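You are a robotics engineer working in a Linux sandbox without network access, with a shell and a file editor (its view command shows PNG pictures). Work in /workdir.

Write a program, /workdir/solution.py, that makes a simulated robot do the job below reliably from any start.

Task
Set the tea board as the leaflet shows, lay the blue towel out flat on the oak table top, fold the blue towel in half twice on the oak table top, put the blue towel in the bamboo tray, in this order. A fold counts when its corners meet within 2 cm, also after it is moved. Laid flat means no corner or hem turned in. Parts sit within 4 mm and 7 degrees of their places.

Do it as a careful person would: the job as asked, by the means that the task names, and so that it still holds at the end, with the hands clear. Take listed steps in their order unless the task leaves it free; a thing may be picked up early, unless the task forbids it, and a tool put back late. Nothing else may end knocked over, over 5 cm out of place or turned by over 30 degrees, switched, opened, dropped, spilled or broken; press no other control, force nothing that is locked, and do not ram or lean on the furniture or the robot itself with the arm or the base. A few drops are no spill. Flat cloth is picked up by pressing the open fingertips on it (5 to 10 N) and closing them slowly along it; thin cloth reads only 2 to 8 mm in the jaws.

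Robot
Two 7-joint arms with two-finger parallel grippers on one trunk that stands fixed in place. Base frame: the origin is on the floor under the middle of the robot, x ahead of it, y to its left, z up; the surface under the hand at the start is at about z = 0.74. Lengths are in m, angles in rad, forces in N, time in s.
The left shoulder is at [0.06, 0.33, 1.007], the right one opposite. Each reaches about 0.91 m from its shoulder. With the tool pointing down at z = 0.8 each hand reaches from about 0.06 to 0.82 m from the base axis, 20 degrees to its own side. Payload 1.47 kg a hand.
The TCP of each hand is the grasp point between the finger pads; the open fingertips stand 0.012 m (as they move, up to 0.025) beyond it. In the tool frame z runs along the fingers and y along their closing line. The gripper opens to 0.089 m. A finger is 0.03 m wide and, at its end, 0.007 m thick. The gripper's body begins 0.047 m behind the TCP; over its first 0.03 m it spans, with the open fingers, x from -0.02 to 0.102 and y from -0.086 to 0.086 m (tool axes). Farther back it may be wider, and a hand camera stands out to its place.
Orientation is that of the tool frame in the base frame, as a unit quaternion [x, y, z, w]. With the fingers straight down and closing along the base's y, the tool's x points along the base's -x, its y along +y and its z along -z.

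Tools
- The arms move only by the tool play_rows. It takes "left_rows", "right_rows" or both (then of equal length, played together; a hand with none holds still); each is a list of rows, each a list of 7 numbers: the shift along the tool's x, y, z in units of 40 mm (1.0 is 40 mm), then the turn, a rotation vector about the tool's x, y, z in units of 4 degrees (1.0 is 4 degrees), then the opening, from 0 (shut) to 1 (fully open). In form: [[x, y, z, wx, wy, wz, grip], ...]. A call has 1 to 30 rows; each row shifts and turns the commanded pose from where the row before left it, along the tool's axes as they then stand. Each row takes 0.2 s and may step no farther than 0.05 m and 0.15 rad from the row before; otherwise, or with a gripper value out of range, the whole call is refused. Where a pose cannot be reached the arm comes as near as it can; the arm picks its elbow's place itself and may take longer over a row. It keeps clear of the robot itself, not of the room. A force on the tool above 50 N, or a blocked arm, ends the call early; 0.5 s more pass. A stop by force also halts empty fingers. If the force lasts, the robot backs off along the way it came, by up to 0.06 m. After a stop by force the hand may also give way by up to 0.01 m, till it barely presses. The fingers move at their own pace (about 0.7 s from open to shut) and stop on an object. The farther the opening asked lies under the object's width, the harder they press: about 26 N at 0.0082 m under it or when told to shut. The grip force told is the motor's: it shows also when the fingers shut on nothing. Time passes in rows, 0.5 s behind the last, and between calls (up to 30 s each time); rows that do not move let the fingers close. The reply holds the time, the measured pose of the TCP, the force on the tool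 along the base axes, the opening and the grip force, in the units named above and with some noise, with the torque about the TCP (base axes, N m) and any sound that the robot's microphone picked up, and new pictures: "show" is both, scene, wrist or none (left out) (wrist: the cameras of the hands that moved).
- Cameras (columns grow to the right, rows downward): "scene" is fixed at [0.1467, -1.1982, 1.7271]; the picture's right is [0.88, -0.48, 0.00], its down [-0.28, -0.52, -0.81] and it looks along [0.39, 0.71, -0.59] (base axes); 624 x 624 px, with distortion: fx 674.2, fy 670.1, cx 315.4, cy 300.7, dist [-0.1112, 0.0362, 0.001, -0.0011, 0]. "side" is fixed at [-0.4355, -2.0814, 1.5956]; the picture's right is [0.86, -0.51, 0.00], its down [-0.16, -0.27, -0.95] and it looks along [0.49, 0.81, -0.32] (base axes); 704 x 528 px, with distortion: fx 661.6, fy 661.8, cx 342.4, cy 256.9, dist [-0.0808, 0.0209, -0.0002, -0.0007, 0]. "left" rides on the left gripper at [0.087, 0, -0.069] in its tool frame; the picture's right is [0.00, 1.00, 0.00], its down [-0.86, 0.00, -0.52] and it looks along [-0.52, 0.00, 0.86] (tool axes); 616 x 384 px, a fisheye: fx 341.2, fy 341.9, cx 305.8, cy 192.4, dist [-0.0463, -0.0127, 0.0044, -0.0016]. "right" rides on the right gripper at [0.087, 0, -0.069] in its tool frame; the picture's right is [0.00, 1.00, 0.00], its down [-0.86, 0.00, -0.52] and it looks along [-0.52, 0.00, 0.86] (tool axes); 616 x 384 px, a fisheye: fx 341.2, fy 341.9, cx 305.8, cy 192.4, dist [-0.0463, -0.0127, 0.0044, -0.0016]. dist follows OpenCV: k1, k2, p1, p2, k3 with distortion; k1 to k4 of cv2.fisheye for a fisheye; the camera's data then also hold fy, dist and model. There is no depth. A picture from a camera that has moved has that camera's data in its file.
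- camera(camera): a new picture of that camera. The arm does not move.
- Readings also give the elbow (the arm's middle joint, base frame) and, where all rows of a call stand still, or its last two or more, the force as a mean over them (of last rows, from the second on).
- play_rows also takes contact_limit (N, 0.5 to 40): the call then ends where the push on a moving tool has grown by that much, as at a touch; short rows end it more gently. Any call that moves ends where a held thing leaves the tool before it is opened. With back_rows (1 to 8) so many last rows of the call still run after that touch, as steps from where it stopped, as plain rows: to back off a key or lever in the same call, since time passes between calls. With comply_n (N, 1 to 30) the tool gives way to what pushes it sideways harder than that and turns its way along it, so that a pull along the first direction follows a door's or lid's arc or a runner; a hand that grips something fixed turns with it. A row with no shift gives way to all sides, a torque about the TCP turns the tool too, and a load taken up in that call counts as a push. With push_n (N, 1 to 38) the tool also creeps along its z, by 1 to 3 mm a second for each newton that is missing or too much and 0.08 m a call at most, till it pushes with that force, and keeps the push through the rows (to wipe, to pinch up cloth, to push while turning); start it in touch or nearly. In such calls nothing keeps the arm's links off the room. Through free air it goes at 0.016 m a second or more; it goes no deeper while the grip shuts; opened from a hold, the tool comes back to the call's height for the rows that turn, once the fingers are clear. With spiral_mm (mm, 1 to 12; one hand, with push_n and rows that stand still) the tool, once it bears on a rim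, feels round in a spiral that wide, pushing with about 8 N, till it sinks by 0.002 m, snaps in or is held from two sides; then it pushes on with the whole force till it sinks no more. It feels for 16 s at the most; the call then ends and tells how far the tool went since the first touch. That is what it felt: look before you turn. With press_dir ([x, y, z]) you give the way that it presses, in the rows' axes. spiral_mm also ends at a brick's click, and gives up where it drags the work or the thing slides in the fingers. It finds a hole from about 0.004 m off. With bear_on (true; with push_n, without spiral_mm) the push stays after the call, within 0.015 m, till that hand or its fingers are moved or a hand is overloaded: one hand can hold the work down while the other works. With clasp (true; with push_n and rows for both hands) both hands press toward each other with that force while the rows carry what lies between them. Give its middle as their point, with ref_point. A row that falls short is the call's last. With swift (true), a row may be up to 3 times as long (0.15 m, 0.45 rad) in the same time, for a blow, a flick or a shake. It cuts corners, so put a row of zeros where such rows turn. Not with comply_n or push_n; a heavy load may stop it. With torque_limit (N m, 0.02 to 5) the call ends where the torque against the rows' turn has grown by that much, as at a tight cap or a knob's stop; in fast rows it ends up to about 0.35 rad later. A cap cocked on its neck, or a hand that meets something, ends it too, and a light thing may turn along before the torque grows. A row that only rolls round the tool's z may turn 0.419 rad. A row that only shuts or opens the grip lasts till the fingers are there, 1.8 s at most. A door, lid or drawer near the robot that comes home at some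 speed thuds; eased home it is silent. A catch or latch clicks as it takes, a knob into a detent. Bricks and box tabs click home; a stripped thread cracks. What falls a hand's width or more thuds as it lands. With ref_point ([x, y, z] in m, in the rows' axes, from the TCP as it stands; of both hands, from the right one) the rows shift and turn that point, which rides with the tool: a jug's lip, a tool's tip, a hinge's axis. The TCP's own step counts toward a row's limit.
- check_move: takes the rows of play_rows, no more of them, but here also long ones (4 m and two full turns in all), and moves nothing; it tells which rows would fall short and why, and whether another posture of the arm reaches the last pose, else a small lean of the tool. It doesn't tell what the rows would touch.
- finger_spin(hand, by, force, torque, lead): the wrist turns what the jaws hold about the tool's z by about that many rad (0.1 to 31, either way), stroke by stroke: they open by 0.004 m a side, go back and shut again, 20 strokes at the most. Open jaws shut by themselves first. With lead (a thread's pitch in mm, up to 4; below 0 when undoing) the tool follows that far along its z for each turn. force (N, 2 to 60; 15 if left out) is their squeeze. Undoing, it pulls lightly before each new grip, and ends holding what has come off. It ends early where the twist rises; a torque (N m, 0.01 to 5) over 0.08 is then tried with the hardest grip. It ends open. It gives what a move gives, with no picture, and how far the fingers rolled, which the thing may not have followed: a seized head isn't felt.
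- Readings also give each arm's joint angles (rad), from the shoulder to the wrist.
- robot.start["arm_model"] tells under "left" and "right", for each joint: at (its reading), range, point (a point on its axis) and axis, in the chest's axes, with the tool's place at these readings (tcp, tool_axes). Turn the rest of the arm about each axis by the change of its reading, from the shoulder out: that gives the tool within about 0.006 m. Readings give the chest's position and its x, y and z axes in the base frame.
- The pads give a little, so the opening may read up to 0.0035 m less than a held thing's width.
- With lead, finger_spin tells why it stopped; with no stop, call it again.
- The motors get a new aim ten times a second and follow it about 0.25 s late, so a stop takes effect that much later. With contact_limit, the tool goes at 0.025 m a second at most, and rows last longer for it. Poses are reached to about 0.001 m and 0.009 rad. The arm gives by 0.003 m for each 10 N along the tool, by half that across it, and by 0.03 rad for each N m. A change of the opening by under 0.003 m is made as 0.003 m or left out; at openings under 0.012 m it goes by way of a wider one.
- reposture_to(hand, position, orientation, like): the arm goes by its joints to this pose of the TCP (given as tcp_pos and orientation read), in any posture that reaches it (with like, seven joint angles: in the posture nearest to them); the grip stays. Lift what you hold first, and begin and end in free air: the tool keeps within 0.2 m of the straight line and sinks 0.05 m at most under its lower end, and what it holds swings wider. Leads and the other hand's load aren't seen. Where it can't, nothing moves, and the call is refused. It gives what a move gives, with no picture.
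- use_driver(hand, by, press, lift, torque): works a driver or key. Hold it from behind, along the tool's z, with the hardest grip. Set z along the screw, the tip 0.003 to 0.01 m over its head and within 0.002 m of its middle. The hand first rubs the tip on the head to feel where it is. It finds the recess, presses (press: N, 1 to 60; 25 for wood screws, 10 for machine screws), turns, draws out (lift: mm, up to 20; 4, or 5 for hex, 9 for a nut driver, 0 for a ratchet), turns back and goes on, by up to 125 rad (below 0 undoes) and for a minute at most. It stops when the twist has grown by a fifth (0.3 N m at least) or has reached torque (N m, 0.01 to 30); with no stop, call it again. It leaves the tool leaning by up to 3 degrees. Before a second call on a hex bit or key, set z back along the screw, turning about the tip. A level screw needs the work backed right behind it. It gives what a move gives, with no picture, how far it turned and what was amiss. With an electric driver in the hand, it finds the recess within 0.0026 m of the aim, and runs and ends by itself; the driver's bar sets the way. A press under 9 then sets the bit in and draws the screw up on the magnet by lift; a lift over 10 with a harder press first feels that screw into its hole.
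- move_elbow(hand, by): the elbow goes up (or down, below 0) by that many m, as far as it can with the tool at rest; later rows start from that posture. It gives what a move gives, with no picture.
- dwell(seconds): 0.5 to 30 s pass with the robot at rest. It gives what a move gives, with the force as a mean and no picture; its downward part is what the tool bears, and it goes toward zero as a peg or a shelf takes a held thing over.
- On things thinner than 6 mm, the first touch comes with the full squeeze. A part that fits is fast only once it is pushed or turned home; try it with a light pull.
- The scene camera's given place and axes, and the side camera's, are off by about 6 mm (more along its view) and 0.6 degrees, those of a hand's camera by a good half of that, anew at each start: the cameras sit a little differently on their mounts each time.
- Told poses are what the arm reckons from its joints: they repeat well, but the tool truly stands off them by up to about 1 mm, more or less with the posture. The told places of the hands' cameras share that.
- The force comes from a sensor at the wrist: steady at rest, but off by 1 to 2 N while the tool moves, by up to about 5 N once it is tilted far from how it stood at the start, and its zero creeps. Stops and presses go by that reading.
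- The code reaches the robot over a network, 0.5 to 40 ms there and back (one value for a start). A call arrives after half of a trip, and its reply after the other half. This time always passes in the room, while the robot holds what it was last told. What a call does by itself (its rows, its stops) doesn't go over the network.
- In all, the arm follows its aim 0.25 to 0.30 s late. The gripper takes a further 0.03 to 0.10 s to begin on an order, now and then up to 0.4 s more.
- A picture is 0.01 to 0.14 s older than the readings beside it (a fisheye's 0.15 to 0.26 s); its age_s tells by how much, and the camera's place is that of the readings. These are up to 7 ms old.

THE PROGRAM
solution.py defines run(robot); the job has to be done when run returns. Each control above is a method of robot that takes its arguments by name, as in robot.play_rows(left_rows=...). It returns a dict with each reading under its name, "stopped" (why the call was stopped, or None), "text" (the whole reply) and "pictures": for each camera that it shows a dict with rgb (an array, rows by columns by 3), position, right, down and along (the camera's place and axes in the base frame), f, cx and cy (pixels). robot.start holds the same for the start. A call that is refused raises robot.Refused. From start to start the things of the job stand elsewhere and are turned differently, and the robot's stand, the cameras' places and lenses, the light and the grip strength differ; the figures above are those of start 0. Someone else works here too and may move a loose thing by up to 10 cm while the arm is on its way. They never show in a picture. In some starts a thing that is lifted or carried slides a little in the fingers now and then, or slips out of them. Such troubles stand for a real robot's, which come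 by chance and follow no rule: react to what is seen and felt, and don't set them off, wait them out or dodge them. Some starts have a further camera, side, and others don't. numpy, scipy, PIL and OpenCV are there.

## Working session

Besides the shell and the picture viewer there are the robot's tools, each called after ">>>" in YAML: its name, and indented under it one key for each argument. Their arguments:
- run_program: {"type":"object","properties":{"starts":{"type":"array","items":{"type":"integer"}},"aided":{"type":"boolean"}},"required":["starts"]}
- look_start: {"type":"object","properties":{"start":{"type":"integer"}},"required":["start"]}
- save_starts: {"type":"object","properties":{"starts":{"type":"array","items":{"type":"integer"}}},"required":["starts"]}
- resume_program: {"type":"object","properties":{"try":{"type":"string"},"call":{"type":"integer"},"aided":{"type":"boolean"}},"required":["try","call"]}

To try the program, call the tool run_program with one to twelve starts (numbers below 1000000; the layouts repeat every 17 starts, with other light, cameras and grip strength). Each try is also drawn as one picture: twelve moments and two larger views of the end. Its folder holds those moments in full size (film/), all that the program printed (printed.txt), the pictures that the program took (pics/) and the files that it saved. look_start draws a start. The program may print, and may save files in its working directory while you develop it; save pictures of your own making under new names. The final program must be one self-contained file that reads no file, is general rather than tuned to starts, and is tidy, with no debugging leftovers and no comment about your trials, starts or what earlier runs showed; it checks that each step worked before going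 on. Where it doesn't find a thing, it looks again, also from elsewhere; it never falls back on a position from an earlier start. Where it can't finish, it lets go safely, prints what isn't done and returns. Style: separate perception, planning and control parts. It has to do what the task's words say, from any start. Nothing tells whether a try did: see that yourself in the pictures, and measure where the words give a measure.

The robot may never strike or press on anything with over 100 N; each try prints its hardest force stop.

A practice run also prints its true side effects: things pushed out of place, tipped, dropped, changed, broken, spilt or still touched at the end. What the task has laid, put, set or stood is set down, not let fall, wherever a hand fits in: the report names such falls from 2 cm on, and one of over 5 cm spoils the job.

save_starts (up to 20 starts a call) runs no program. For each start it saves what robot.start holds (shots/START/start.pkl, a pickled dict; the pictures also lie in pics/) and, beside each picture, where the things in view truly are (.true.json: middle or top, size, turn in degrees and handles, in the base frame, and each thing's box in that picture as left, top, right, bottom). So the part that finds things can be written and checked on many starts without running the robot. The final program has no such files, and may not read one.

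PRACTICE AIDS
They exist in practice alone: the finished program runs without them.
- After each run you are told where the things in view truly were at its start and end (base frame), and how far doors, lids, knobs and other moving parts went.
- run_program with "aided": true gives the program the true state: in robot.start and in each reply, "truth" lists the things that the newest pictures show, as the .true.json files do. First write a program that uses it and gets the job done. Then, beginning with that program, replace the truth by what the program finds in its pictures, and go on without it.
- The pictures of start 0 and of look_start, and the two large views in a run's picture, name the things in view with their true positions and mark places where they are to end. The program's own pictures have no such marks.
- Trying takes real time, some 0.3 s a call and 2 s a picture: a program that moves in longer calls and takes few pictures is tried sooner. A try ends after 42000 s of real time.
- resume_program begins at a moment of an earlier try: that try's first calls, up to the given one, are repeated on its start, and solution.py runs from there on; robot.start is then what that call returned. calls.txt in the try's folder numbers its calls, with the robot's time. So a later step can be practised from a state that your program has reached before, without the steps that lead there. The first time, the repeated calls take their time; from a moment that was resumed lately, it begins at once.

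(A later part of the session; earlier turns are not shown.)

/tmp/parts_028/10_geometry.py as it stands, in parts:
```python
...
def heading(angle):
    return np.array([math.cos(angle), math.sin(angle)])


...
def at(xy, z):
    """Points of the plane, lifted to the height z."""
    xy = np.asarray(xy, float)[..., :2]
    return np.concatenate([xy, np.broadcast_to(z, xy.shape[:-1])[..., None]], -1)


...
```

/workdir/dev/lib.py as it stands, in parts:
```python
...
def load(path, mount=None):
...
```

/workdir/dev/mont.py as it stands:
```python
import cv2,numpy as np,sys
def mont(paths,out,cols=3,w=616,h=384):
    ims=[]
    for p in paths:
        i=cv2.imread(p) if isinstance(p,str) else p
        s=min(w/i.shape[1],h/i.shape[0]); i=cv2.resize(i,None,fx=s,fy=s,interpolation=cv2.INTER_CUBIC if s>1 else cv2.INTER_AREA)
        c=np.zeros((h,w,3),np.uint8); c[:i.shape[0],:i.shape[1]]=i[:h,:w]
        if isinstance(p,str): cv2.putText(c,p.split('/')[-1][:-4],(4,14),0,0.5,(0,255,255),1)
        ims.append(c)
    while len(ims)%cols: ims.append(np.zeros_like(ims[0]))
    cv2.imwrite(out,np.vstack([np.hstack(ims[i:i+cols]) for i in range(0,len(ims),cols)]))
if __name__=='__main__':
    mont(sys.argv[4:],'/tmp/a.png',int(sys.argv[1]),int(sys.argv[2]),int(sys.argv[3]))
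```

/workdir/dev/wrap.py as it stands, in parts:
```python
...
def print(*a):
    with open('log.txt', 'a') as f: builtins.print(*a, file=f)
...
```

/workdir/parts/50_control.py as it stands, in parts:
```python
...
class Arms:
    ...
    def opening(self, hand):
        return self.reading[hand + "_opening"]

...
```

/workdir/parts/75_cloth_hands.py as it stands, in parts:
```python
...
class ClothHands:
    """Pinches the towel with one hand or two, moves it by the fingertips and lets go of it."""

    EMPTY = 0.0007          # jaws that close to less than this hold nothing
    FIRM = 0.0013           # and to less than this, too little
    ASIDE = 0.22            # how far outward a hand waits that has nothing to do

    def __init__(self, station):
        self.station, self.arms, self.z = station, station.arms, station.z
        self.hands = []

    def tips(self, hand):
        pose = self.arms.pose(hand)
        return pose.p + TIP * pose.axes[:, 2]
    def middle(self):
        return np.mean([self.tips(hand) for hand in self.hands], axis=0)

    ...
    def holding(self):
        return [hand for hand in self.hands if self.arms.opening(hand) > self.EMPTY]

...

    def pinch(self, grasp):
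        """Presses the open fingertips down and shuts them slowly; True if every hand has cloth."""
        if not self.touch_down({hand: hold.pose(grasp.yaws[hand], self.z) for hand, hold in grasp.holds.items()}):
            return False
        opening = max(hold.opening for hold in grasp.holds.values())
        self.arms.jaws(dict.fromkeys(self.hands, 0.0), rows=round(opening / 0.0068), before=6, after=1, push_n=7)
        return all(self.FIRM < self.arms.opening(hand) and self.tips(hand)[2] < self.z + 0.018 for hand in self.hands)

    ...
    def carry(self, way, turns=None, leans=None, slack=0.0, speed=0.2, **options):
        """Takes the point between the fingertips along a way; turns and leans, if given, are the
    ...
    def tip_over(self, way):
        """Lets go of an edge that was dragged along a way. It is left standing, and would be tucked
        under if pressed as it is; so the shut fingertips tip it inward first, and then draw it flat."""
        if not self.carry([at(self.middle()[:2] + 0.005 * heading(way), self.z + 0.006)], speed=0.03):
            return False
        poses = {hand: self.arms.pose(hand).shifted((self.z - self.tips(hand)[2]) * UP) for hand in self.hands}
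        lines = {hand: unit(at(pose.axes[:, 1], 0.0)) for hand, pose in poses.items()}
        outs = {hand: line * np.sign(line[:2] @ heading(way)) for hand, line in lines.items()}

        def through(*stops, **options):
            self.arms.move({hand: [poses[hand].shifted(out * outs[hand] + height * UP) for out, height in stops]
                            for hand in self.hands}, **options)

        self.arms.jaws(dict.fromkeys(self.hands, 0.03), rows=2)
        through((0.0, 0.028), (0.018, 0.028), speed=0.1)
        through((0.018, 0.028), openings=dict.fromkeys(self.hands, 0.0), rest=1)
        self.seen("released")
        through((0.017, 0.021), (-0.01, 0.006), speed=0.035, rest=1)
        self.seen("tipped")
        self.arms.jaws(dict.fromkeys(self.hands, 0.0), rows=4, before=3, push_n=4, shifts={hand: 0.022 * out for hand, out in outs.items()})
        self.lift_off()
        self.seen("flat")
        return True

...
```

```bash
cd /workdir/runs; grep -m1 "would meet" 030_start980/trace.txt; grep -h -o "row [0-9]*: [a-z][^)]*" */trace.txt | sed 's/row [0-9]*: //' | cut -c1-90 | sort | uniq -c | sort -rn | head; cat 030_start943/log.txt; cut -c1-200 030_start943/trace.txt | sed -n '95,175p'
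```

```text
32 t=54.5 real=169 set_part/take_and_set/grip  | r [0.2401, -0.3329, 0.8387] F[0.1, 0.1, 0.1] op0.0708 M[-0.01, 0.03, 0.0] ff0 q -0.3 -1.1 0.4 3.2 0.4 1.1 -0.5 !! right hand out of reach, approached as far as the arm can: row 2 (row 2: the arm would meet the robot's body; short by 0.018 m and 0.0 rad)
     18 the arm would meet the robot's body; short by 0.018 m and 0.0 rad
     13 the arm would meet the robot's body; short by 0.017 m and 0.0 rad
     10 the arm is stretched; short by 0.017 m and 0.0 rad
     10 joint 2, 4 at its end (1 is at the shoulder
      9 joint 4 at its end (1 is at the shoulder
      8 the arm is stretched; short by 0.031 m and 0.0 rad
      8 joint 3, 7 at its end (1 is at the shoulder
      8 joint 1, 7 at its end (1 is at the shoulder
      7 the arm is stretched; short by 0.011 m and 0.0 rad
      6 the arm is stretched; short by 0.03 m and 0.0 rad
   board 0.7 0.97
   lower: ended [-0.   0.1 22.4]
   lower: ended [-0.6 -0.1 22.1]
   lower: ended [-0.  -0.2 22.5]
   lower: ended [ 0.2  0.4 22.2]
   lower: ended [-0.   0.4 21.6]
   board 75.2 0.63
   seated: teapot [-57.8 -39.8   0. ] 1.0
   board 2.0 0.74
   lower: ended [ 0.4 -0.7  0. ]
   board 0.4 0.77
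   seated: teapot [ 0.8 -0.1  0. ] 1.0
   board 1.3 0.74
   lower: ended [ 0.1 -0.4 -2. ]
   board 0.7 0.77
   seated: infuser [0.9 0.8 0. ] 0.81
   board 0.7 0.74
   lower: ended [ 0.3  0.1 -0.3]
   board 0.8 0.75
   seated: lid [-0.9 -1.3  0. ] 0.54
   board 1.0 0.72
   lower: ended [ 0.4  0.2 -0.8]
   board 0.9 0.71
   seated: cup [-0.2  0.6  0. ] 0.88
   board 0.4 0.74
   lower: ended [-0.2 -0.4 -0.4]
   board 0.3 0.75
   seated: cup [-1.3 -0.3  0. ] 0.83
   board 1.9 0.46
   lower: ended [-0.2  0.2 -0.4]
   board 1.2 0.66
   seated: cup [-0.5  0.4  0. ] 1.0
   board 2.5 0.76
   board 0.8 0.93
   board 1.6 0.96
   board 1.5 0.91
   board 2.9 0.81
   board 2.5 0.84
   board 1.0 0.92
   board 0.9 0.94
   board 1.3 0.93
   board 2.8 0.83
   board 1.5 0.84
   board 0.7 0.92
   board 1.6 0.96
   board 1.2 0.93
   board 2.1 0.82
   board 3.0 0.86
   board 0.6 0.91
   board 1.3 0.95
   board 1.6 0.93
   board 2.5 0.83
   board 2.9 0.86
   board 0.9 0.9
   board 1.6 0.97
   board 1.2 0.91
   board 3.1 0.81

FAILED Unfinished('the cup is not in its place')
real 1021.8837113380432
95 t=164.3 real=538 set_part/take_and_set/let_go  | r [0.6379, -0.3373, 0.8255] F[-0.3, 0.1, -0.1] op0.0597 M[-0.02, -0.04, 0.0] ff0 q -0.4 0.6 0.4 1.8 -0.3 0.9 3.0
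96 t=165.5 real=541 hover/look_from/travel  | r [0.6379, -0.3373, 0.853] F[-0.1, -0.1, 0.0] op0.0597 M[0.01, -0.01, 0.0] ff0 q -0.3 0.5 0.4 1.7 -0.2 1.0 2.9
97 camera pics/118_right.png hover/look_from/view
98 t=168.5 real=549 hover/look_from/travel  | r [0.4508, -0.1382, 0.8421] F[-0.1, 0.1, 0.2] op0.0597 M[-0.02, -0.03, 0.0] ff0 q -0.2 0.1 0.6 2.3 -0.1 0.7 2.8
99 camera pics/120_right.png hover/look_from/view
100 t=170.0 real=554 set_part/take_and_set/grip  | r [0.4525, -0.1377, 0.8081] F[-0.1, -0.1, 0.2] op0.0597 M[0.02, -0.01, 0.0] ff0 q -0.2 0.2 0.7 2.4 -0.2 0.6 2.9
101 t=171.8 real=558 set_part/take_and_set/grip  | r [0.4528, -0.1386, 0.7796] F[0.0, 0.2, 0.0] op0.0597 M[-0.02, -0.01, 0.0] ff0 q -0.2 0.3 0.6 2.4 -0.3 0.6 2.9
102 t=173.0 real=562 take_and_set/grip/jaws  | r [0.4528, -0.1384, 0.7799] F[-0.2, 0.4, 0.4] op0.0459 M[-0.01, -0.01, 0.01] ff26 q -0.2 0.3 0.6 2.4 -0.3 0.6 2.9
103 t=176.9 real=579 take_and_set/deliver/carry  | r [0.63, -0.2705, 0.8165] F[0.1, -0.2, -0.3] op0.0459 M[0.03, 0.01, 0.0] ff26 q -0.3 0.6 0.5 1.8 -0.4 0.9 2.4
104 camera pics/126_right.png take_and_set/deliver/view
105 t=178.2 real=585 deliver/feel_into_seat/lower  | r [0.6289, -0.2722, 0.8167] F[0.2, 0.0, -0.5] op0.0459 M[0.01, 0.03, 0.0] ff27 q -0.3 0.6 0.5 1.8 -0.4 0.9 2.4
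106 t=180.9 real=597 deliver/feel_into_seat/lower stopped in row 10 (right hand): the force on the tool changed by as much as was asked; the commanded pose now  | r [0.629, -0.2724, 0.7915] F[0.5, 0.1
107 t=181.8 real=600 take_and_set/let_go/jaws  | r [0.629, -0.2724, 0.7914] F[0.1, 0.1, 0.2] op0.0601 M[0.0, 0.01, 0.0] ff0 q -0.3 0.6 0.5 1.8 -0.4 0.8 2.4
108 t=183.0 real=603 set_part/take_and_set/let_go  | r [0.6288, -0.272, 0.826] F[0.0, 0.0, 0.1] op0.0601 M[0.01, 0.01, 0.0] ff0 q -0.3 0.6 0.5 1.8 -0.3 0.9 2.4
109 t=184.2 real=606 hover/look_from/travel  | r [0.6293, -0.2715, 0.852] F[-0.1, 0.0, 0.2] op0.0601 M[0.0, -0.01, 0.0] ff0 q -0.3 0.5 0.5 1.8 -0.3 0.9 2.4
110 camera pics/133_right.png hover/look_from/view
111 t=188.2 real=616 hover/look_from/travel  | r [0.3748, -0.1273, 0.8423] F[-0.1, 0.1, 0.2] op0.0601 M[-0.01, -0.01, 0.01] ff0 q -0.3 -0.2 0.9 2.6 0.2 0.7 0.9
112 camera pics/135_right.png hover/look_from/view
113 t=189.6 real=621 set_part/take_and_set/grip  | r [0.377, -0.1257, 0.8081] F[0.0, 0.0, 0.2] op0.0601 M[0.01, 0.01, 0.01] ff0 q -0.3 -0.0 0.9 2.6 0.0 0.6 1.1
114 t=191.4 real=625 set_part/take_and_set/grip  | r [0.3758, -0.1259, 0.7797] F[0.2, -0.1, 0.2] op0.0601 M[0.02, 0.03, 0.0] ff0 q -0.3 0.1 0.9 2.6 -0.2 0.5 1.2
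115 t=192.6 real=630 take_and_set/grip/jaws  | r [0.3757, -0.126, 0.7799] F[0.1, -0.2, 0.6] op0.0472 M[0.01, 0.01, 0.0] ff28 q -0.3 0.1 0.9 2.6 -0.2 0.5 1.2
116 t=196.4 real=645 take_and_set/deliver/carry  | r [0.5646, -0.3462, 0.8167] F[0.0, 0.1, -0.1] op0.0472 M[-0.02, 0.01, 0.0] ff27 q -0.6 0.4 0.6 2.1 -0.3 0.8 0.7
117 camera pics/141_right.png take_and_set/deliver/view
118 t=197.7 real=652 deliver/feel_into_seat/lower  | r [0.5654, -0.3452, 0.8166] F[-0.1, 0.0, -0.2] op0.0472 M[0.02, -0.01, 0.0] ff28 q -0.6 0.4 0.6 2.1 -0.3 0.8 0.7
119 t=200.4 real=664 deliver/feel_into_seat/lower stopped in row 10 (right hand): the force on the tool changed by as much as was asked; the commanded pose now  | r [0.5652, -0.3452, 0.7915] F[0.2, -0
120 t=201.4 real=668 take_and_set/let_go/jaws  | r [0.5651, -0.3452, 0.7914] F[0.2, 0.0, 0.0] op0.0597 M[0.0, 0.04, 0.0] ff0 q -0.6 0.4 0.6 2.1 -0.4 0.7 0.7
121 t=202.3 real=670 set_part/take_and_set/let_go  | r [0.5655, -0.3448, 0.826] F[0.2, 0.2, 0.3] op0.0597 M[-0.03, 0.03, -0.01] ff0 q -0.6 0.4 0.6 2.1 -0.3 0.8 0.7
122 t=203.5 real=674 hover/look_from/travel  | r [0.5651, -0.3458, 0.8528] F[0.3, 0.2, 0.2] op0.0597 M[-0.03, 0.05, 0.0] ff0 q -0.6 0.3 0.6 2.1 -0.2 0.8 0.7
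123 camera pics/148_right.png hover/look_from/view
124 t=206.7 real=683 hover/look_from/travel  | r [0.2963, -0.1847, 0.841] F[0.0, 0.3, 0.1] op0.0597 M[-0.03, 0.01, 0.0] ff0 q -0.2 -0.6 0.8 2.8 0.6 0.9 0.8
125 t=208.0 real=686 look_from/travel/raise_elbow  | r [0.297, -0.1841, 0.841] F[0.2, 0.0, 0.1] op0.0597 M[0.01, 0.03, 0.0] ff0 q 0.2 -0.5 0.4 2.9 0.3 0.7 1.0
126 camera pics/151_right.png hover/look_from/view
127 t=209.4 real=692 set_part/take_and_set/grip  | r [0.2987, -0.1839, 0.8083] F[0.0, 0.1, 0.1] op0.0597 M[0.0, 0.0, 0.0] ff0 q 0.2 -0.4 0.4 2.9 0.3 0.6 1.1
128 t=211.2 real=696 set_part/take_and_set/grip  | r [0.2992, -0.1838, 0.7796] F[0.3, 0.0, 0.2] op0.0597 M[0.0, 0.04, 0.0] ff0 q 0.1 -0.2 0.5 2.9 0.2 0.4 1.1
129 t=212.2 real=699 take_and_set/grip/jaws  | r [0.2992, -0.1838, 0.7796] F[0.3, 0.2, 0.2] op0.0356 M[-0.03, 0.05, 0.0] ff0 q 0.1 -0.2 0.5 2.9 0.2 0.4 1.1
130 t=213.2 real=701 grip/let_go/jaws  | r [0.2992, -0.1838, 0.7796] F[0.3, 0.1, 0.3] op0.0597 M[-0.01, 0.04, 0.0] ff0 q 0.1 -0.2 0.5 2.9 0.2 0.4 1.1
131 t=214.2 real=704 take_and_set/grip/let_go  | r [0.2992, -0.1834, 0.8146] F[0.3, -0.1, -0.2] op0.0597 M[0.02, 0.06, 0.0] ff0 q 0.2 -0.4 0.4 2.9 0.3 0.6 1.1
132 t=215.5 real=708 hover/look_from/travel  | r [0.2991, -0.1845, 0.8408] F[0.2, -0.1, -0.1] op0.0597 M[0.03, 0.03, 0.0] ff0 q 0.2 -0.5 0.4 2.9 0.3 0.7 1.0
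133 camera pics/159_right.png hover/look_from/view
134 t=222.3 real=725 lookout/look_from/travel  | r [0.3976, -0.0012, 1.056] F[0.2, -0.2, -0.2] op0.0888 M[0.04, 0.04, -0.01] ff0 q 0.5 0.2 0.1 1.5 0.2 1.7 -2.1
135 t=223.9 real=729 lookout/look_from/travel  | r [0.4085, 0.0191, 1.0691] F[0.0, -0.1, -0.3] op0.0888 M[0.01, 0.03, -0.01] ff0 q 0.5 0.4 0.2 1.3 0.2 1.8 -2.4
136 camera pics/162_right.png lookout/look_from/view
137 t=226.7 real=739 lookout/look_from/travel  | r [0.4084, -0.3602, 1.0691] F[0.2, 0.2, -0.1] op0.0888 M[-0.02, 0.03, 0.01] ff0 q 0.1 -0.1 -0.2 1.8 0.1 1.8 -3.0
138 camera pics/165_right.png lookout/look_from/view
139 t=229.1 real=747 lookout/look_from/travel  | r [0.2982, -0.1989, 1.0675] F[0.1, 0.1, 0.0] op0.0888 M[0.0, 0.02, 0.0] ff0 q 0.3 -0.4 0.0 2.1 0.2 1.8 -2.8
140 camera pics/167_right.png lookout/look_from/view
141 t=231.8 real=755 lookout/look_from/travel  | r [0.3294, 0.0994, 1.0678] F[0.1, 0.0, -0.3] op0.0888 M[0.0, 0.03, -0.01] ff0 q 0.6 0.4 0.3 1.3 0.2 1.7 -2.2
142 camera pics/169_right.png lookout/look_from/view
143 t=236.9 real=772 lookout/look_from/travel  | r [0.4781, -0.5193, 1.0672] F[0.2, 0.0, -0.3] op0.0888 M[0.02, 0.03, 0.01] ff0 q -0.2 0.3 -0.3 1.3 0.1 1.9 -3.0
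144 camera pics/171_right.png lookout/look_from/view
145 t=239.9 real=781 lookout/look_from/travel  | r [0.5499, -0.1496, 1.067] F[0.0, -0.3, -0.1] op0.0888 M[0.04, 0.01, -0.02] ff0 q 0.3 0.6 -0.0 0.8 0.1 2.1 -2.8
146 camera pics/174_right.png lookout/look_from/view
147 t=242.3 real=790 lookout/look_from/travel  | r [0.4083, 0.0194, 1.0689] F[0.1, -0.1, 0.0] op0.0888 M[0.02, 0.02, -0.01] ff0 q 0.5 0.4 0.1 1.3 0.2 1.8 -2.4
148 camera pics/176_right.png lookout/look_from/view
149 t=245.3 real=798 lookout/look_from/travel  | r [0.4084, -0.3597, 1.0678] F[0.1, 0.0, -0.1] op0.0888 M[0.02, 0.03, -0.01] ff0 q 0.1 -0.1 -0.2 1.8 0.1 1.8 -3.0
150 camera pics/178_right.png lookout/look_from/view
151 t=247.6 real=806 lookout/look_from/travel  | r [0.2988, -0.1999, 1.0676] F[0.0, 0.2, -0.1] op0.0888 M[-0.03, 0.01, 0.01] ff0 q 0.4 -0.4 -0.0 2.1 0.1 1.8 -2.8
152 camera pics/180_right.png lookout/look_from/view
153 t=250.4 real=814 lookout/look_from/travel  | r [0.3293, 0.0999, 1.0676] F[0.2, 0.1, -0.6] op0.0888 M[-0.01, 0.07, -0.01] ff0 q 0.6 0.3 0.3 1.3 0.2 1.7 -2.2
154 camera pics/182_right.png lookout/look_from/view
155 t=255.7 real=829 lookout/look_from/travel  | r [0.4811, -0.5184, 1.0675] F[0.2, 0.0, -0.3] op0.0888 M[0.02, 0.05, -0.01] ff0 q -0.2 0.3 -0.4 1.3 0.2 1.9 -3.0
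156 camera pics/185_right.png lookout/look_from/view
157 t=258.7 real=839 lookout/look_from/travel  | r [0.5479, -0.1502, 1.0692] F[0.3, -0.2, -0.4] op0.0888 M[0.05, 0.07, -0.02] ff0 q 0.3 0.6 -0.0 0.9 0.1 2.1 -2.8
158 camera pics/187_right.png lookout/look_from/view
159 t=261.1 real=847 lookout/look_from/travel  | r [0.4091, 0.0201, 1.0683] F[0.0, 0.1, -0.2] op0.0888 M[0.0, 0.01, -0.01] ff0 q 0.6 0.4 0.1 1.3 0.2 1.8 -2.4
160 camera pics/189_right.png lookout/look_from/view
161 t=264.1 real=857 lookout/look_from/travel  | r [0.4086, -0.3602, 1.0684] F[0.1, 0.0, -0.4] op0.0888 M[0.02, 0.04, 0.0] ff0 q 0.1 -0.1 -0.3 1.8 0.1 1.8 -3.0
162 camera pics/191_right.png lookout/look_from/view
163 t=266.6 real=865 lookout/look_from/travel  | r [0.2985, -0.1996, 1.0677] F[0.2, -0.1, -0.1] op0.0888 M[0.02, 0.04, -0.01] ff0 q 0.4 -0.4 -0.1 2.1 0.1 1.8 -2.7
164 camera pics/193_right.png lookout/look_from/view
165 t=269.3 real=874 lookout/look_from/travel  | r [0.3275, 0.1003, 1.0692] F[0.4, 0.2, 0.0] op0.0888 M[-0.01, 0.05, 0.0] ff0 q 0.7 0.3 0.2 1.3 0.3 1.7 -2.2
166 camera pics/196_right.png lookout/look_from/view
167 t=274.6 real=890 lookout/look_from/travel  | r [0.48, -0.5188, 1.0702] F[0.3, 0.0, -0.3] op0.0888 M[0.01, 0.05, 0.0] ff0 q -0.2 0.3 -0.4 1.3 0.2 1.9 -3.1
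168 camera pics/198_right.png lookout/look_from/view
169 t=277.7 real=900 lookout/look_from/travel  | r [0.5497, -0.1497, 1.0686] F[0.1, -0.3, -0.1] op0.0888 M[0.04, 0.03, -0.02] ff0 q 0.3 0.6 -0.1 0.9 0.2 2.1 -2.8
170 camera pics/200_right.png lookout/look_from/view
171 t=280.3 real=909 lookout/look_from/travel  | r [0.408, 0.0201, 1.0684] F[0.3, -0.2, 0.0] op0.0888 M[0.04, 0.06, -0.02] ff0 q 0.6 0.4 0.1 1.3 0.2 1.8 -2.5
172 camera pics/202_right.png lookout/look_from/view
173 t=283.2 real=918 lookout/look_from/travel  | r [0.4077, -0.3597, 1.068] F[0.4, 0.1, -0.3] op0.0888 M[0.01, 0.08, 0.0] ff0 q 0.2 -0.1 -0.3 1.8 0.0 1.8 -3.0
174 camera pics/204_right.png lookout/look_from/view
175 t=285.7 real=926 lookout/look_from/travel  | r [0.2994, -0.1999, 1.0679] F[0.1, -0.2, -0.4] op0.0888 M[0.03, 0.04, -0.01] ff0 q 0.5 -0.4 -0.1 2.1 0.1 1.8 -2.8
```

View /workdir/runs/030_start943/film.png

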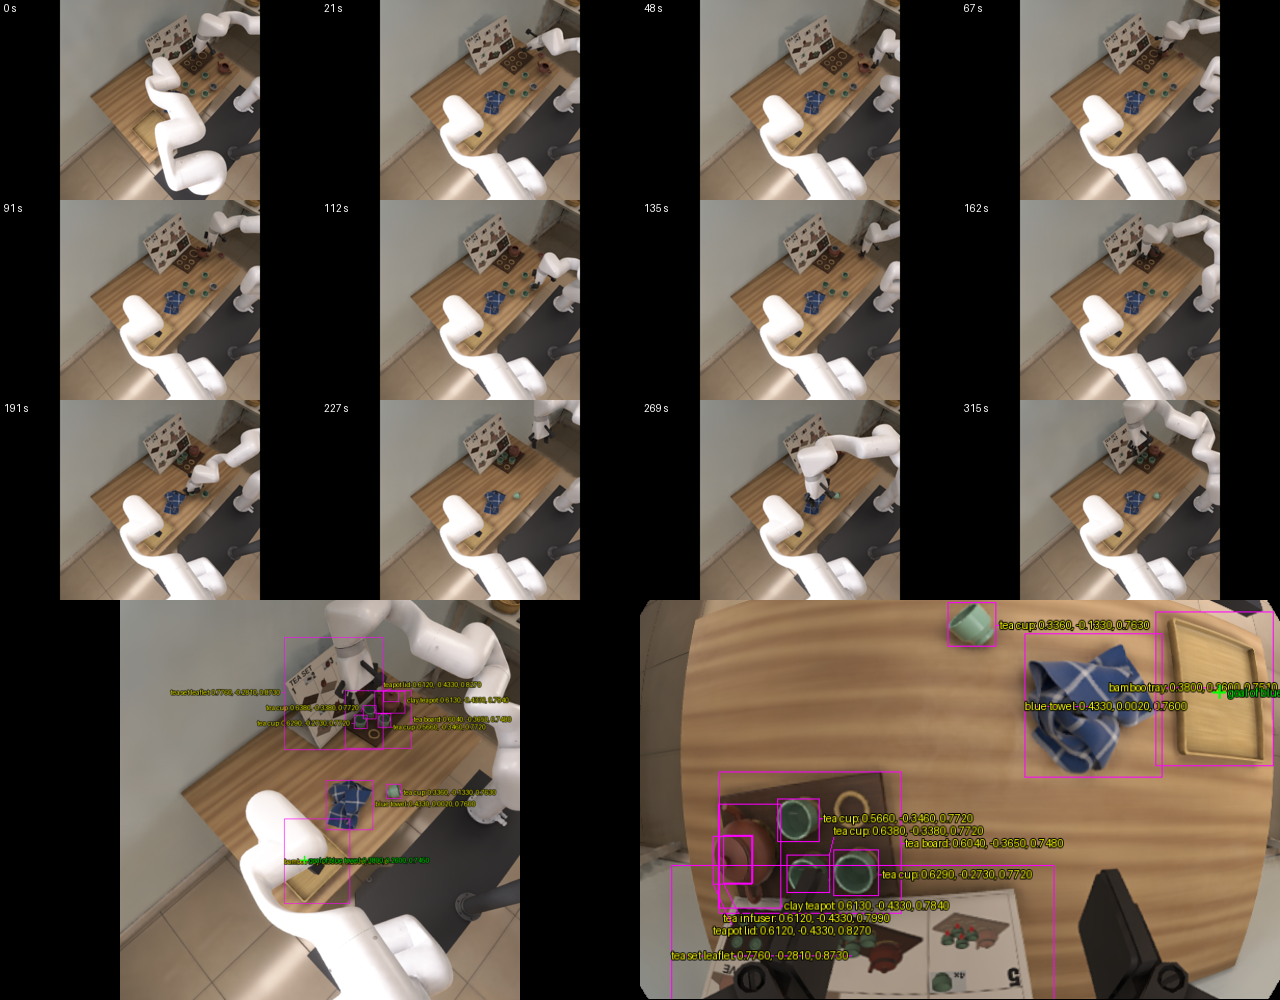

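```bash
cd /workdir/runs/030_start943; python3 - <<'E'
import json
for n in ('148','151','159','162','165'):
    m=json.load(open('pics/%s_right.meta'%n)); print(n,[(t['centre'],t['tilt']) for t in m['truth'] if t['name']=='tea cup' and t['centre'][0]<.5])
E
ls pics | sed -n '290,330p' | tr '\n' ' '; cat printed.txt | head; sed -n 124,135p calls.txt | cut -c1-250; python3 ../../dev/mont.py 3 616 384 pics/151_right.png pics/159_right.png pics/167_right.png
```

```text
148 [([0.299, -0.184, 0.76], 0)]
151 [([0.299, -0.184, 0.76], 0)]
159 [([0.336, -0.133, 0.763], 63)]
162 [([0.336, -0.133, 0.763], 63)]
165 [([0.336, -0.133, 0.763], 63)]
124 206.7 s play_rows
125 208.0 s move_elbow
126 208.0 s camera
127 209.4 s play_rows
128 211.2 s play_rows
129 212.2 s play_rows
130 213.2 s play_rows
131 214.2 s play_rows
132 215.5 s play_rows
133 215.5 s camera
134 222.3 s play_rows
135 223.9 s play_rows
```

View /tmp/a.png

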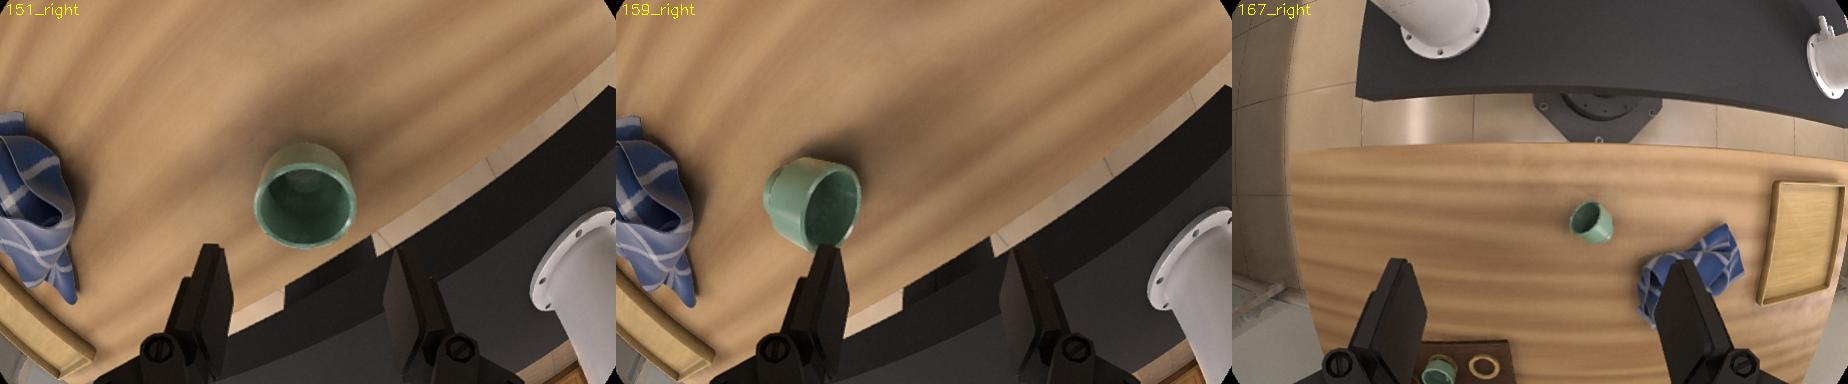

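```bash
cd /workdir; python3 - <<'E'
import glob, json, numpy as np
rows=[]
for r in glob.glob('runs/*_start*'):
    f=sorted(glob.glob(r+'/pics/*_right.meta'))[:2]
    seen={}
    for p in f:
        for t in json.load(open(p)).get('truth') or []:
            if t['name'] in('tea cup','tea infuser','teapot lid','clay teapot'):
                seen[(t['name'],round(t['centre'][0],3),round(t['centre'][1],3))]=1
    s=int(r.split('start')[1].split('_')[0])
    for (n,x,y) in seen: rows.append((round(np.hypot(x-.06,y+.33),3),n,x,y,s,s%17))
rows=sorted(set(rows)); print(len(rows), len({r[4] for r in rows}))
for r in rows[:30]: print(r)
print(rows[-8:])
E
cat build.sh
```

```text
612 86
(np.float64(0.179), 'tea infuser', 0.239, -0.334, 11, 11)
(np.float64(0.179), 'tea infuser', 0.239, -0.334, 113, 11)
(np.float64(0.179), 'tea infuser', 0.239, -0.334, 538, 11)
(np.float64(0.179), 'tea infuser', 0.239, -0.334, 640, 11)
(np.float64(0.179), 'tea infuser', 0.239, -0.334, 980, 11)
(np.float64(0.204), 'tea infuser', 0.248, -0.252, 5, 5)
(np.float64(0.204), 'tea infuser', 0.248, -0.252, 22, 5)
(np.float64(0.204), 'tea infuser', 0.248, -0.252, 39, 5)
(np.float64(0.204), 'tea infuser', 0.248, -0.252, 56, 5)
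(np.float64(0.204), 'tea infuser', 0.248, -0.252, 73, 5)
(np.float64(0.204), 'tea infuser', 0.248, -0.252, 90, 5)
(np.float64(0.204), 'tea infuser', 0.248, -0.252, 124, 5)
(np.float64(0.204), 'tea infuser', 0.248, -0.252, 379, 5)
(np.float64(0.204), 'tea infuser', 0.248, -0.252, 736, 5)
(np.float64(0.204), 'tea infuser', 0.248, -0.252, 923, 5)
(np.float64(0.218), 'tea cup', 0.262, -0.248, 11, 11)
(np.float64(0.218), 'tea cup', 0.262, -0.248, 113, 11)
(np.float64(0.218), 'tea cup', 0.262, -0.248, 538, 11)
(np.float64(0.218), 'tea cup', 0.262, -0.248, 640, 11)
(np.float64(0.218), 'tea cup', 0.262, -0.248, 980, 11)
(np.float64(0.225), 'tea infuser', 0.282, -0.295, 7, 7)
(np.float64(0.225), 'tea infuser', 0.282, -0.295, 228, 7)
(np.float64(0.225), 'tea infuser', 0.282, -0.295, 500, 7)
(np.float64(0.226), 'clay teapot', 0.285, -0.304, 3, 3)
(np.float64(0.226), 'clay teapot', 0.285, -0.304, 156, 3)
(np.float64(0.226), 'clay teapot', 0.285, -0.304, 309, 3)
(np.float64(0.226), 'clay teapot', 0.285, -0.304, 462, 3)
(np.float64(0.226), 'clay teapot', 0.285, -0.304, 700, 3)
(np.float64(0.226), 'clay teapot', 0.285, -0.304, 887, 3)
(np.float64(0.226), 'tea infuser', 0.273, -0.253, 2, 2)
[(np.float64(0.567), 'tea cup', 0.609, -0.19, 646, 0), (np.float64(0.567), 'tea cup', 0.609, -0.19, 833, 0), (np.float64(0.586), 'tea cup', 0.59, -0.079, 15, 15), (np.float64(0.586), 'tea cup', 0.59, -0.079, 168, 15), (np.float64(0.586), 'tea cup', 0.59, -0.079, 304, 15), (np.float64(0.586), 'tea cup', 0.59, -0.079, 593, 15), (np.float64(0.586), 'tea cup', 0.59, -0.079, 797, 15), (np.float64(0.586), 'tea cup', 0.59, -0.079, 848, 15)]
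#!/bin/bash
# usage: build.sh dev/expN.py
cd /workdir && cat parts/*.py dev/wrap.py "$@" > solution.py && python3 -c "import ast;ast.parse(open('solution.py').read())" && wc -l solution.py
```

```bash
cd /workdir/runs; for s in 538 640 980; do d=$(ls -d *_start$s | head -1); echo $d; grep -n "0\.2[34][0-9]*, -0\.33" $d/trace.txt | cut -c1-230 | head -5; done; python3 - <<'E'
import json,glob
for s in (538,640,980):
    d=sorted(glob.glob('/workdir/runs/*_start%d'%s))[0]
    for f in sorted(glob.glob(d+'/pics/*_right.meta')):
        m=json.load(open(f))
        if m['tcp'] and abs(m['tcp'][0]-.239)<.01 and abs(m['tcp'][1]+.334)<.01: print(s,f[-20:],m['quat']); break
E
```

```text
028_start538
30:30 t=53.4 real=185 hover/look_from/travel  | r [0.2395, -0.3335, 0.8373] F[0.3, 0.3, 0.2] op0.0708 M[-0.04, 0.04, 0.01] ff0 q 0.3 -1.1 -0.4 3.2 -0.5 1.1 0.1
32:32 t=54.8 real=191 set_part/take_and_set/grip  | r [0.2407, -0.3336, 0.8033] F[0.2, 0.1, 0.2] op0.0708 M[-0.01, 0.04, 0.01] ff0 q 0.6 -1.2 -1.0 3.2 -1.0 1.2 0.4
33:33 t=56.2 real=195 set_part/take_and_set/grip  | r [0.2398, -0.3323, 0.79] F[0.1, 0.1, 0.2] op0.0708 M[-0.02, 0.01, 0.0] ff0 q 0.7 -1.2 -1.2 3.2 -1.2 1.2 0.5
34:34 t=57.6 real=200 take_and_set/grip/jaws  | r [0.2397, -0.3323, 0.7902] F[0.0, 0.2, 0.6] op0.0568 M[-0.04, 0.03, 0.0] ff26 q 0.7 -1.2 -1.2 3.2 -1.2 1.2 0.5
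029_start640
30:30 t=53.2 real=165 hover/look_from/travel  | r [0.2382, -0.3329, 0.8369] F[0.1, 0.2, 0.0] op0.0709 M[-0.03, 0.01, 0.0] ff0 q 0.4 -1.1 -0.5 3.2 -0.6 1.1 0.2
32:32 t=54.7 real=172 set_part/take_and_set/grip  | r [0.2396, -0.3343, 0.8033] F[0.1, 0.3, -0.1] op0.0709 M[-0.04, 0.01, 0.01] ff0 q 0.6 -1.2 -1.0 3.2 -1.0 1.2 0.4
33:33 t=55.9 real=175 set_part/take_and_set/grip  | r [0.2404, -0.3338, 0.789] F[0.2, 0.3, 0.2] op0.0709 M[-0.05, 0.02, 0.0] ff0 q 0.6 -1.2 -1.2 3.2 -1.2 1.2 0.5
34:34 t=57.1 real=180 take_and_set/grip/jaws  | r [0.2405, -0.3338, 0.7891] F[0.2, 0.1, 0.5] op0.0568 M[-0.03, 0.01, 0.0] ff24 q 0.6 -1.2 -1.2 3.2 -1.2 1.2 0.5
030_start980
30:30 t=53.5 real=163 hover/look_from/travel  | r [0.2392, -0.3339, 0.8385] F[-0.3, 0.2, 0.3] op0.0708 M[-0.03, -0.04, 0.0] ff0 q -0.3 -1.1 0.4 3.2 0.4 1.1 -0.4
32:32 t=54.5 real=169 set_part/take_and_set/grip  | r [0.2401, -0.3329, 0.8387] F[0.1, 0.1, 0.1] op0.0708 M[-0.01, 0.03, 0.0] ff0 q -0.3 -1.1 0.4 3.2 0.4 1.1 -0.5 !! right hand out of reach, approached as far as the arm can: row 2
33:33 t=55.4 real=171 take_and_set/grip/raise_elbow  | r [0.2402, -0.333, 0.8387] F[0.0, 0.2, -0.1] op0.0708 M[-0.04, 0.01, 0.0] ff0 q -0.3 -1.1 0.4 3.2 0.4 1.1 -0.5
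34:34 t=56.8 real=175 take_and_set/grip/_rejoin  | r [0.2402, -0.334, 0.8387] F[-0.1, -0.1, 0.0] op0.0708 M[0.02, 0.0, 0.0] ff0 q -0.3 -1.1 0.4 3.2 0.4 1.1 -0.5
35:35 t=57.5 real=177 set_part/take_and_set/grip  | r [0.2402, -0.334, 0.8387] F[-0.1, -0.1, 0.1] op0.0708 M[0.02, 0.0, 0.0] ff0 q -0.3 -1.1 0.4 3.2 0.4 1.1 -0.5 !! right hand out of reach, approached as far as the arm can: row 1 
538 /pics/039_right.meta [0.996, 0.085, 0.001, 0.0]
640 /pics/039_right.meta [0.996, 0.086, 0.0, 0.002]
980 /pics/039_right.meta [0.996, 0.085, -0.002, 0.001]
```

```bash
cd /workdir; cp -r parts old/parts_030; python3 - <<'E'
import re
p='parts/75_cloth_hands.py'; s=open(p).read()
s=s.replace('''    def pinch(self, grasp):
        """Presses''','''    def pinch(self, grasp, push=7):
        """Presses''').replace("before=6, after=1, push_n=7)","before=6, after=1, push_n=push)")
s=s.replace('''        if not self.carry([at(self.middle()[:2] + 0.005 * heading(way), self.z + 0.006)], speed=0.03):
            return False
''','''        thin = all(self.arms.opening(hand) < self.LAYERS for hand in self.hands)
        if not (thin and self.carry([at(self.middle()[:2] + 0.005 * heading(way), self.z + 0.006)], speed=0.03)):
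            return False
''')
s=s.replace('''        self.seen("released")
''','''        self.seen("released")
        if self.holding():
            return False
''')
s=s.replace('''    ASIDE = 0.22 ''','''    LAYERS = 0.0035         # and to more than this, several layers
    ASIDE = 0.22 ''')
open(p,'w').write(s)
p='parts/44_cloth_plan.py'; s=open(p).read()
open(p,'w').write(s)
E
grep -h "    pinch" runs/030_*/log.txt | grep -o "0\.[0-9]*" | sort -n | uniq -c | tr '\n' ';'; echo; grep -n -B3 -A8 "released" runs/030_start851/log.txt | cut -c1-150 | tail -40; cat dev/mock.py
```

```text
      1 0.0019;      1 0.002;     25 0.0023;     34 0.0024;      9 0.0027;      9 0.0029;      6 0.0032;      1 0.0033;      1 0.0035;      2 0.0036;      3 0.004;      1 0.0041;      3 0.0043;      1 0.0046;      2 0.0048;      6 0.0052;      1 0.0053;      4 0.0056;      4 0.0057;      5 0.0059;      1 0.006;      1 0.0061;      1 0.0063;      1 0.0064;      8 0.0065;      2 0.0066;      3 0.0067;      2 0.0068;      2 0.0071;      5 0.0072;      3 0.0073;      3 0.0075;      5 0.0076;      1 0.0077;      1 0.0079;      2 0.008;      1 0.0081;      1 0.0083;      2 0.0084;      1 0.0085;      4 0.0088;      1 0.0089;      2 0.0095;      1 0.0097;      3 0.0101;      1 0.0105;      1 0.0108;      3 0.0112;      2 0.0115;      1 0.0117;
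35-  TAKE True turn -0.03 merit 0.002 {'right': ([0.505, -0.008], 23, -4.31), 'left': ([0.5, 0.156], -56, 0.59)}
36-    hang True lay [0.48  0.035] way 180 merit -0.197 open 0.22 top 1.092  d01 262 d12 169 d23 158 d30 262 d02 259 d13 295 [[0.786, 0.113, 0.819], [
37-    lay_down True open 0.72 top 0.782  d01 287 d12 153 d23 259 d30 224 d02 284 d13 368 [[0.572, 0.112, 0.743], [0.492, -0.164, 0.741], [0.365, -0.0
38:    released open 0.83 top 0.770  d01 292 d12 157 d23 264 d30 271 d02 281 d13 394 [[0.572, 0.114, 0.743], [0.492, -0.167, 0.741], [0.365, -0.076, 0
39-    tipped open 0.80 top 0.769  d01 294 d12 149 d23 258 d30 280 d02 262 d13 393 [[0.574, 0.116, 0.743], [0.492, -0.166, 0.741], [0.386, -0.065, 0.7
40-    flat open 0.81 top 0.804  d01 293 d12 149 d23 281 d30 292 d02 291 d13 402 [[0.57, 0.121, 0.743], [0.496, -0.162, 0.741], [0.368, -0.088, 0.76],
41-LOOK call 128 t 226 real 1133 area 0.86 whole 1 open 0 flat 0 sides [202 298 299 307] gaps [ 3  7  1 10] rag 9 | open 0.84 top 0.765  d01 293 d12 1
42-LAY 2 v
43-    still_there True 
44-    pinch True {'right': 0.0024, 'left': 0.0024} call 135
45-  TAKE True turn -1.34 merit 0.013 {'right': ([0.545, 0.117], 255, -3.4), 'left': ([0.306, 0.172], -101, 2.94)}
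46-    hang True lay [0.54 0.03] way 0 merit -0.053 open 0.09 top 1.050  d01 267 d12 282 d23 267 d30 279 d02 391 d13 382 [[0.319, -0.113, 1.031], [0.3
47-    lay_down True open 0.90 top 0.770  d01 263 d12 288 d23 265 d30 282 d02 394 d13 384 [[0.66, -0.114, 0.752], [0.397, -0.113, 0.741], [0.393, 0.17
48:    released open 0.97 top 0.752  d01 283 d12 289 d23 285 d30 284 d02 407 d13 400 [[0.684, -0.111, 0.741], [0.401, -0.112, 0.741], [0.397, 0.177, 0
49:   SNAP sreleased pics/173_right.png 0.0 open 0.97 top 0.752  d01 283 d12 289 d23 285 d30 284 d02 407 d13 400 [[0.684, -0.111, 0.741], [0.401, -0.1
50:   SNAP sreleased pics/174_left.png 0.0 open 0.97 top 0.752  d01 283 d12 289 d23 285 d30 284 d02 407 d13 400 [[0.684, -0.111, 0.741], [0.401, -0.11
51-    tipped open 0.97 top 0.751  d01 283 d12 289 d23 285 d30 284 d02 407 d13 400 [[0.684, -0.111, 0.741], [0.401, -0.112, 0.741], [0.397, 0.177, 0.7
52-   SNAP stipped pics/176_right.png 0.0 open 0.97 top 0.751  d01 283 d12 289 d23 285 d30 284 d02 407 d13 400 [[0.684, -0.111, 0.741], [0.401, -0.112
53-   SNAP stipped pics/177_left.png 0.0 open 0.97 top 0.751  d01 283 d12 289 d23 285 d30 284 d02 407 d13 400 [[0.684, -0.111, 0.741], [0.401, -0.112,
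54-    flat open 0.98 top 0.751  d01 285 d12 289 d23 290 d30 285 d02 408 d13 404 [[0.706, -0.111, 0.741], [0.421, -0.112, 0.741], [0.417, 0.177, 0.741
55-LOOK call 153 t 268 real 1426 area 0.99 whole 1 open 1 flat 1 sides [292 291 292 295] gaps [5 6 3 5] rag 5 | open 0.98 top 0.751  d01 285 d12 289 d
56-SPREAD call 153 open 0.98 top 0.751  d01 285 d12 289 d23 290 d30 285 d02 408 d13 404 [[0.706, -0.111, 0.741], [0.421, -0.112, 0.741], [0.417, 0.177
57-    still_there True 
58-    pinch True {'right': 0.0024, 'left': 0.0024} call 160
--
83-  TAKE True turn 1.60 merit 0.004 {'left': ([0.379, 0.21], -73, 0.29)}
84-    hang True lay [0.46 0.  ] way 239 merit -0.023 open 0.09 top 1.155  d01 47 d12 32 d23 19 d30 30 d02 36 d13 46 [[0.611, 0.239, 0.997], [0.64, 0.
85-    lay_down True open 0.15 top 0.807  d01 43 d12 38 d23 20 d30 40 d02 51 d13 47 [[0.436, -0.057, 0.741], [0.456, -0.095, 0.741], [0.419, -0.105, 0
86:    released open 0.17 top 0.815  d01 45 d12 42 d23 21 d30 41 d02 53 d13 50 [[0.437, -0.055, 0.743], [0.462, -0.092, 0.741], [0.422, -0.106, 0.741]
87-    tipped open 0.16 top 0.818  d01 46 d12 43 d23 21 d30 42 d02 55 d13 51 [[0.448, -0.053, 0.741], [0.475, -0.09, 0.741], [0.435, -0.106, 0.741], [
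88-    flat open 0.14 top 0.838  d01 49 d12 21 d23 21 d30 29 d02 39 d13 41 [[0.45, -0.068, 0.744], [0.459, -0.116, 0.741], [0.44, -0.106, 0.741], [0.4
89-
90-FAILED Unfinished('the towel was not found')
91-real 2732.5873029232025
"""Kinematic stand-in for the robot with a drawn table; catches Python errors. usage: mock.py START [state]"""
import sys, os, pickle, json, shutil, numpy as np, cv2
from scipy.spatial.transform import Rotation
S = int(sys.argv[1]); d = f'/tmp/mock_start{S}'; shutil.rmtree(d, ignore_errors=True); os.makedirs(d + '/pics'); os.chdir(d)
G = {}; exec(compile(open('/workdir/solution.py').read(), 'solution.py', 'exec'), G)
sys.path.insert(0, '/workdir/dev')
import glob
truth = []
for f in glob.glob(f'/workdir/shots/{S}/pics/*.true.json'):
    for t in json.load(open(f))['things']:
        if not any(o['name'] == t['name'] and o.get('centre') == t.get('centre') for o in truth): truth.append(t)
tw = [t for t in truth if t['name'] == 'blue towel'][0]; cx, cy, _ = [t for t in truth if t['name'] == 'oak table top'][0]['top']
SHAPES = [[(0, .18), (-.1, -.05), (0, -.18), (.03, 0)], [(0, .18), (-.1, -.05), (0, -.18), (.1, -.05)], [(-.146, .146), (-.146, -.146), (.146, -.146), (.146, .146)]]
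LAYS = []
_lay = G['ClothHands'].lay_down
def lay_down(self, lay, speed): LAYS.append(lay); return _lay(self, lay, speed)
G['ClothHands'].lay_down = lay_down
class R:
    class Refused(Exception): pass
    def __init__(s):
        s.start = pickle.load(open(f'/workdir/shots/{S}/start.pkl', 'rb')); s.start['truth'] = truth; s.r = dict(s.start); s.n = 0; s.stage = -1; s.shut = False; s.next()
        s.r['stopped'] = None; s.r['text'] = ''
    def next(s):
        s.stage += 1; m = np.array([cx - .15, cy + .09])
        sq = np.array(SHAPES[2])
        if os.environ.get("STAGE") and s.stage == 0: s.stage = int(os.environ["STAGE"])
        if s.stage == 0: s.poly = m + np.array([(0, .12), (-.08, 0.04), (-.06, -.03), (0, -.08), (.06, -.03), (.08, .04)]); C = [m, m, m, s.poly[0]]
        elif s.stage == 1: s.poly = m + np.array([(0.0, .18), (-.1, -.08), (0, -.18), (.1, -.08)]) @ np.array([[.8, -.6], [.6, .8]]); C = [m, s.poly[2], m, s.poly[0]]
        elif s.stage == 2: s.poly = m + sq * [0.7, 1]; C = [s.poly[0], s.poly[1], m, m]
        elif s.stage == 3: s.poly = (LAYS[-1].middle + G['turned'](sq, LAYS[-1].way)) if LAYS else m + sq; C = s.poly
        elif s.stage in (4, 5): s.poly = LAYS[-1].middle + G['turned'](sq * [.5, 1], LAYS[-1].way) if s.stage == 4 else s.poly; C = s.poly[[0, 1, 1, 0]]
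        elif s.stage == 6: s.poly = LAYS[-1].middle + G['turned'](sq * .5 + [.05, 0], LAYS[-1].way); C = s.poly[[0] * 4]
        else: s.poly = np.array([cx - .185, cy + .35]) + sq * .5; C = s.poly[[0] * 4]
        tw['own_corners'] = [[*p, 0.741] for p in np.array(C).tolist()]; tw['lies_open'] = 1.0 if s.stage == 3 else 0.5
    def play_rows(s, left_rows=None, right_rows=None, **k):
        s.r = dict(s.r)
        assert not (left_rows and right_rows) or len(left_rows) == len(right_rows)
        was = s.shut
        for h, rows in (('left', left_rows), ('right', right_rows)):
            if not rows: continue
            assert 1 <= len(rows) <= 30
            p = np.array(s.r[h + '_tcp_pos']); M = Rotation.from_quat(s.r[h + '_orientation'])
            for r in rows:
                assert np.linalg.norm(r[:3]) * .04 <= .0501 and np.radians(np.linalg.norm(r[3:6]) * 4) <= .1501 and 0 <= r[6] <= 1, r
                p = p + M.apply(np.array(r[:3]) * .04); M = M * Rotation.from_rotvec(np.radians(np.array(r[3:6]) * 4))
                assert p[2] > 0.75, p
            s.r[h + '_tcp_pos'] = np.round(p, 4).tolist(); s.r[h + '_orientation'] = M.as_quat().tolist(); s.r[h + '_opening'] = max(0.002, rows[-1][6] * .089); s.r[h + '_elbow'] = (G['SHOULDER'][h] + [0, 0, .3]).tolist()
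            s.shut = rows[-1][6] == 0 and (s.shut or ('push_n' in k and rows[0][6] > 0) or (s.stage >= 5 and rows[0][6] > 0.3))
            st = G['arm_stretch'](h, G['Pose'].from_axes(p, M.as_matrix(), 0))
            if st > 0.64: print('STRETCH', h, p, st)
        if was and not s.shut: s.next()
        s.r['time'] += 0.5 + 0.2 * len(left_rows or right_rows)
        return s.r
    def reposture_to(s, hand, position, orientation, like=None):
        s.r = dict(s.r); s.r[hand + '_tcp_pos'] = position; s.r[hand + '_orientation'] = orientation; return s.r
    def move_elbow(s, **k): return s.r
    def dwell(s, **k): return s.r
    def check_move(s, **k): return {'text': 'every row is in reach'}
    def camera(s, camera):
        pic = dict(s.start['pictures'][camera]); pic['rgb'] = np.full((384, 616, 3), (180, 140, 90), np.uint8)
        v = G['View'](pic, G['Pose'].from_axes(s.r[camera + '_tcp_pos'], Rotation.from_quat(s.r[camera + '_orientation']).as_matrix(), 0), 0.089, np.zeros(6))
        pts = np.vstack([np.linspace(a, b, 20) for a, b in zip(s.poly, np.roll(s.poly, -1, 0))])
        cv2.fillPoly(pic['rgb'], [np.round(v.project(G['at'](pts, .742))).astype(np.int32)], (50, 75, 130))
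        s.n += 1; cv2.imwrite('pics/%03d_%s.png' % (s.n, camera), pic['rgb'][..., ::-1])
        return {'pictures': {camera: pic}, 'truth': truth}
def mock_tea(tea):
    b = [t for t in truth if t['name'] == 'tea board'][0]
    tea.board = B = G['Board'](G['at'](b['centre'][:2], 0.74), np.radians(b['yaw']))
    tea.placed = [G['Thing'](G['POT'], B.point(G['POT_SEAT']), 1, B.yaw + np.pi / 2)] + [G['Thing'](G['CUP'], B.point(c)) for c in G['CUP_SEATS']]
    M = G['MAP_GRID']; tea.station.table.top = (abs(M[..., 0] - cx) < .32) & (abs(M[..., 1] - cy) < .505)
    T = tea.station.table; T.add = lambda *a: None; T.top &= ~((M[..., 0] > cx + .12) & (M[..., 1] < cy)); T.seen[:] = True; T.oak, T.other = T.top * 1.0, ~T.top * 1.0
G['MOCK_TEA'] = mock_tea
G['find_tray'] = lambda *a: G['Tray'](np.array([cx - .185, cy + .35]), 0.0, 1.0)
G['fit_tray'] = lambda *a: G['Tray'](np.array([cx - .185, cy + .35]), 0.0, 1.0)
G['run'](R()); print(''.join(l[:170].split('open 0.')[0].split('open 1.')[0].rstrip() + '\n' for l in open('log.txt') if len(sys.argv) < 3 or l.startswith(('Trace', '  File', 'FOLD', 'STOW')) or 'Error' in l or (' hang' in l and 'lay' in l)))
```

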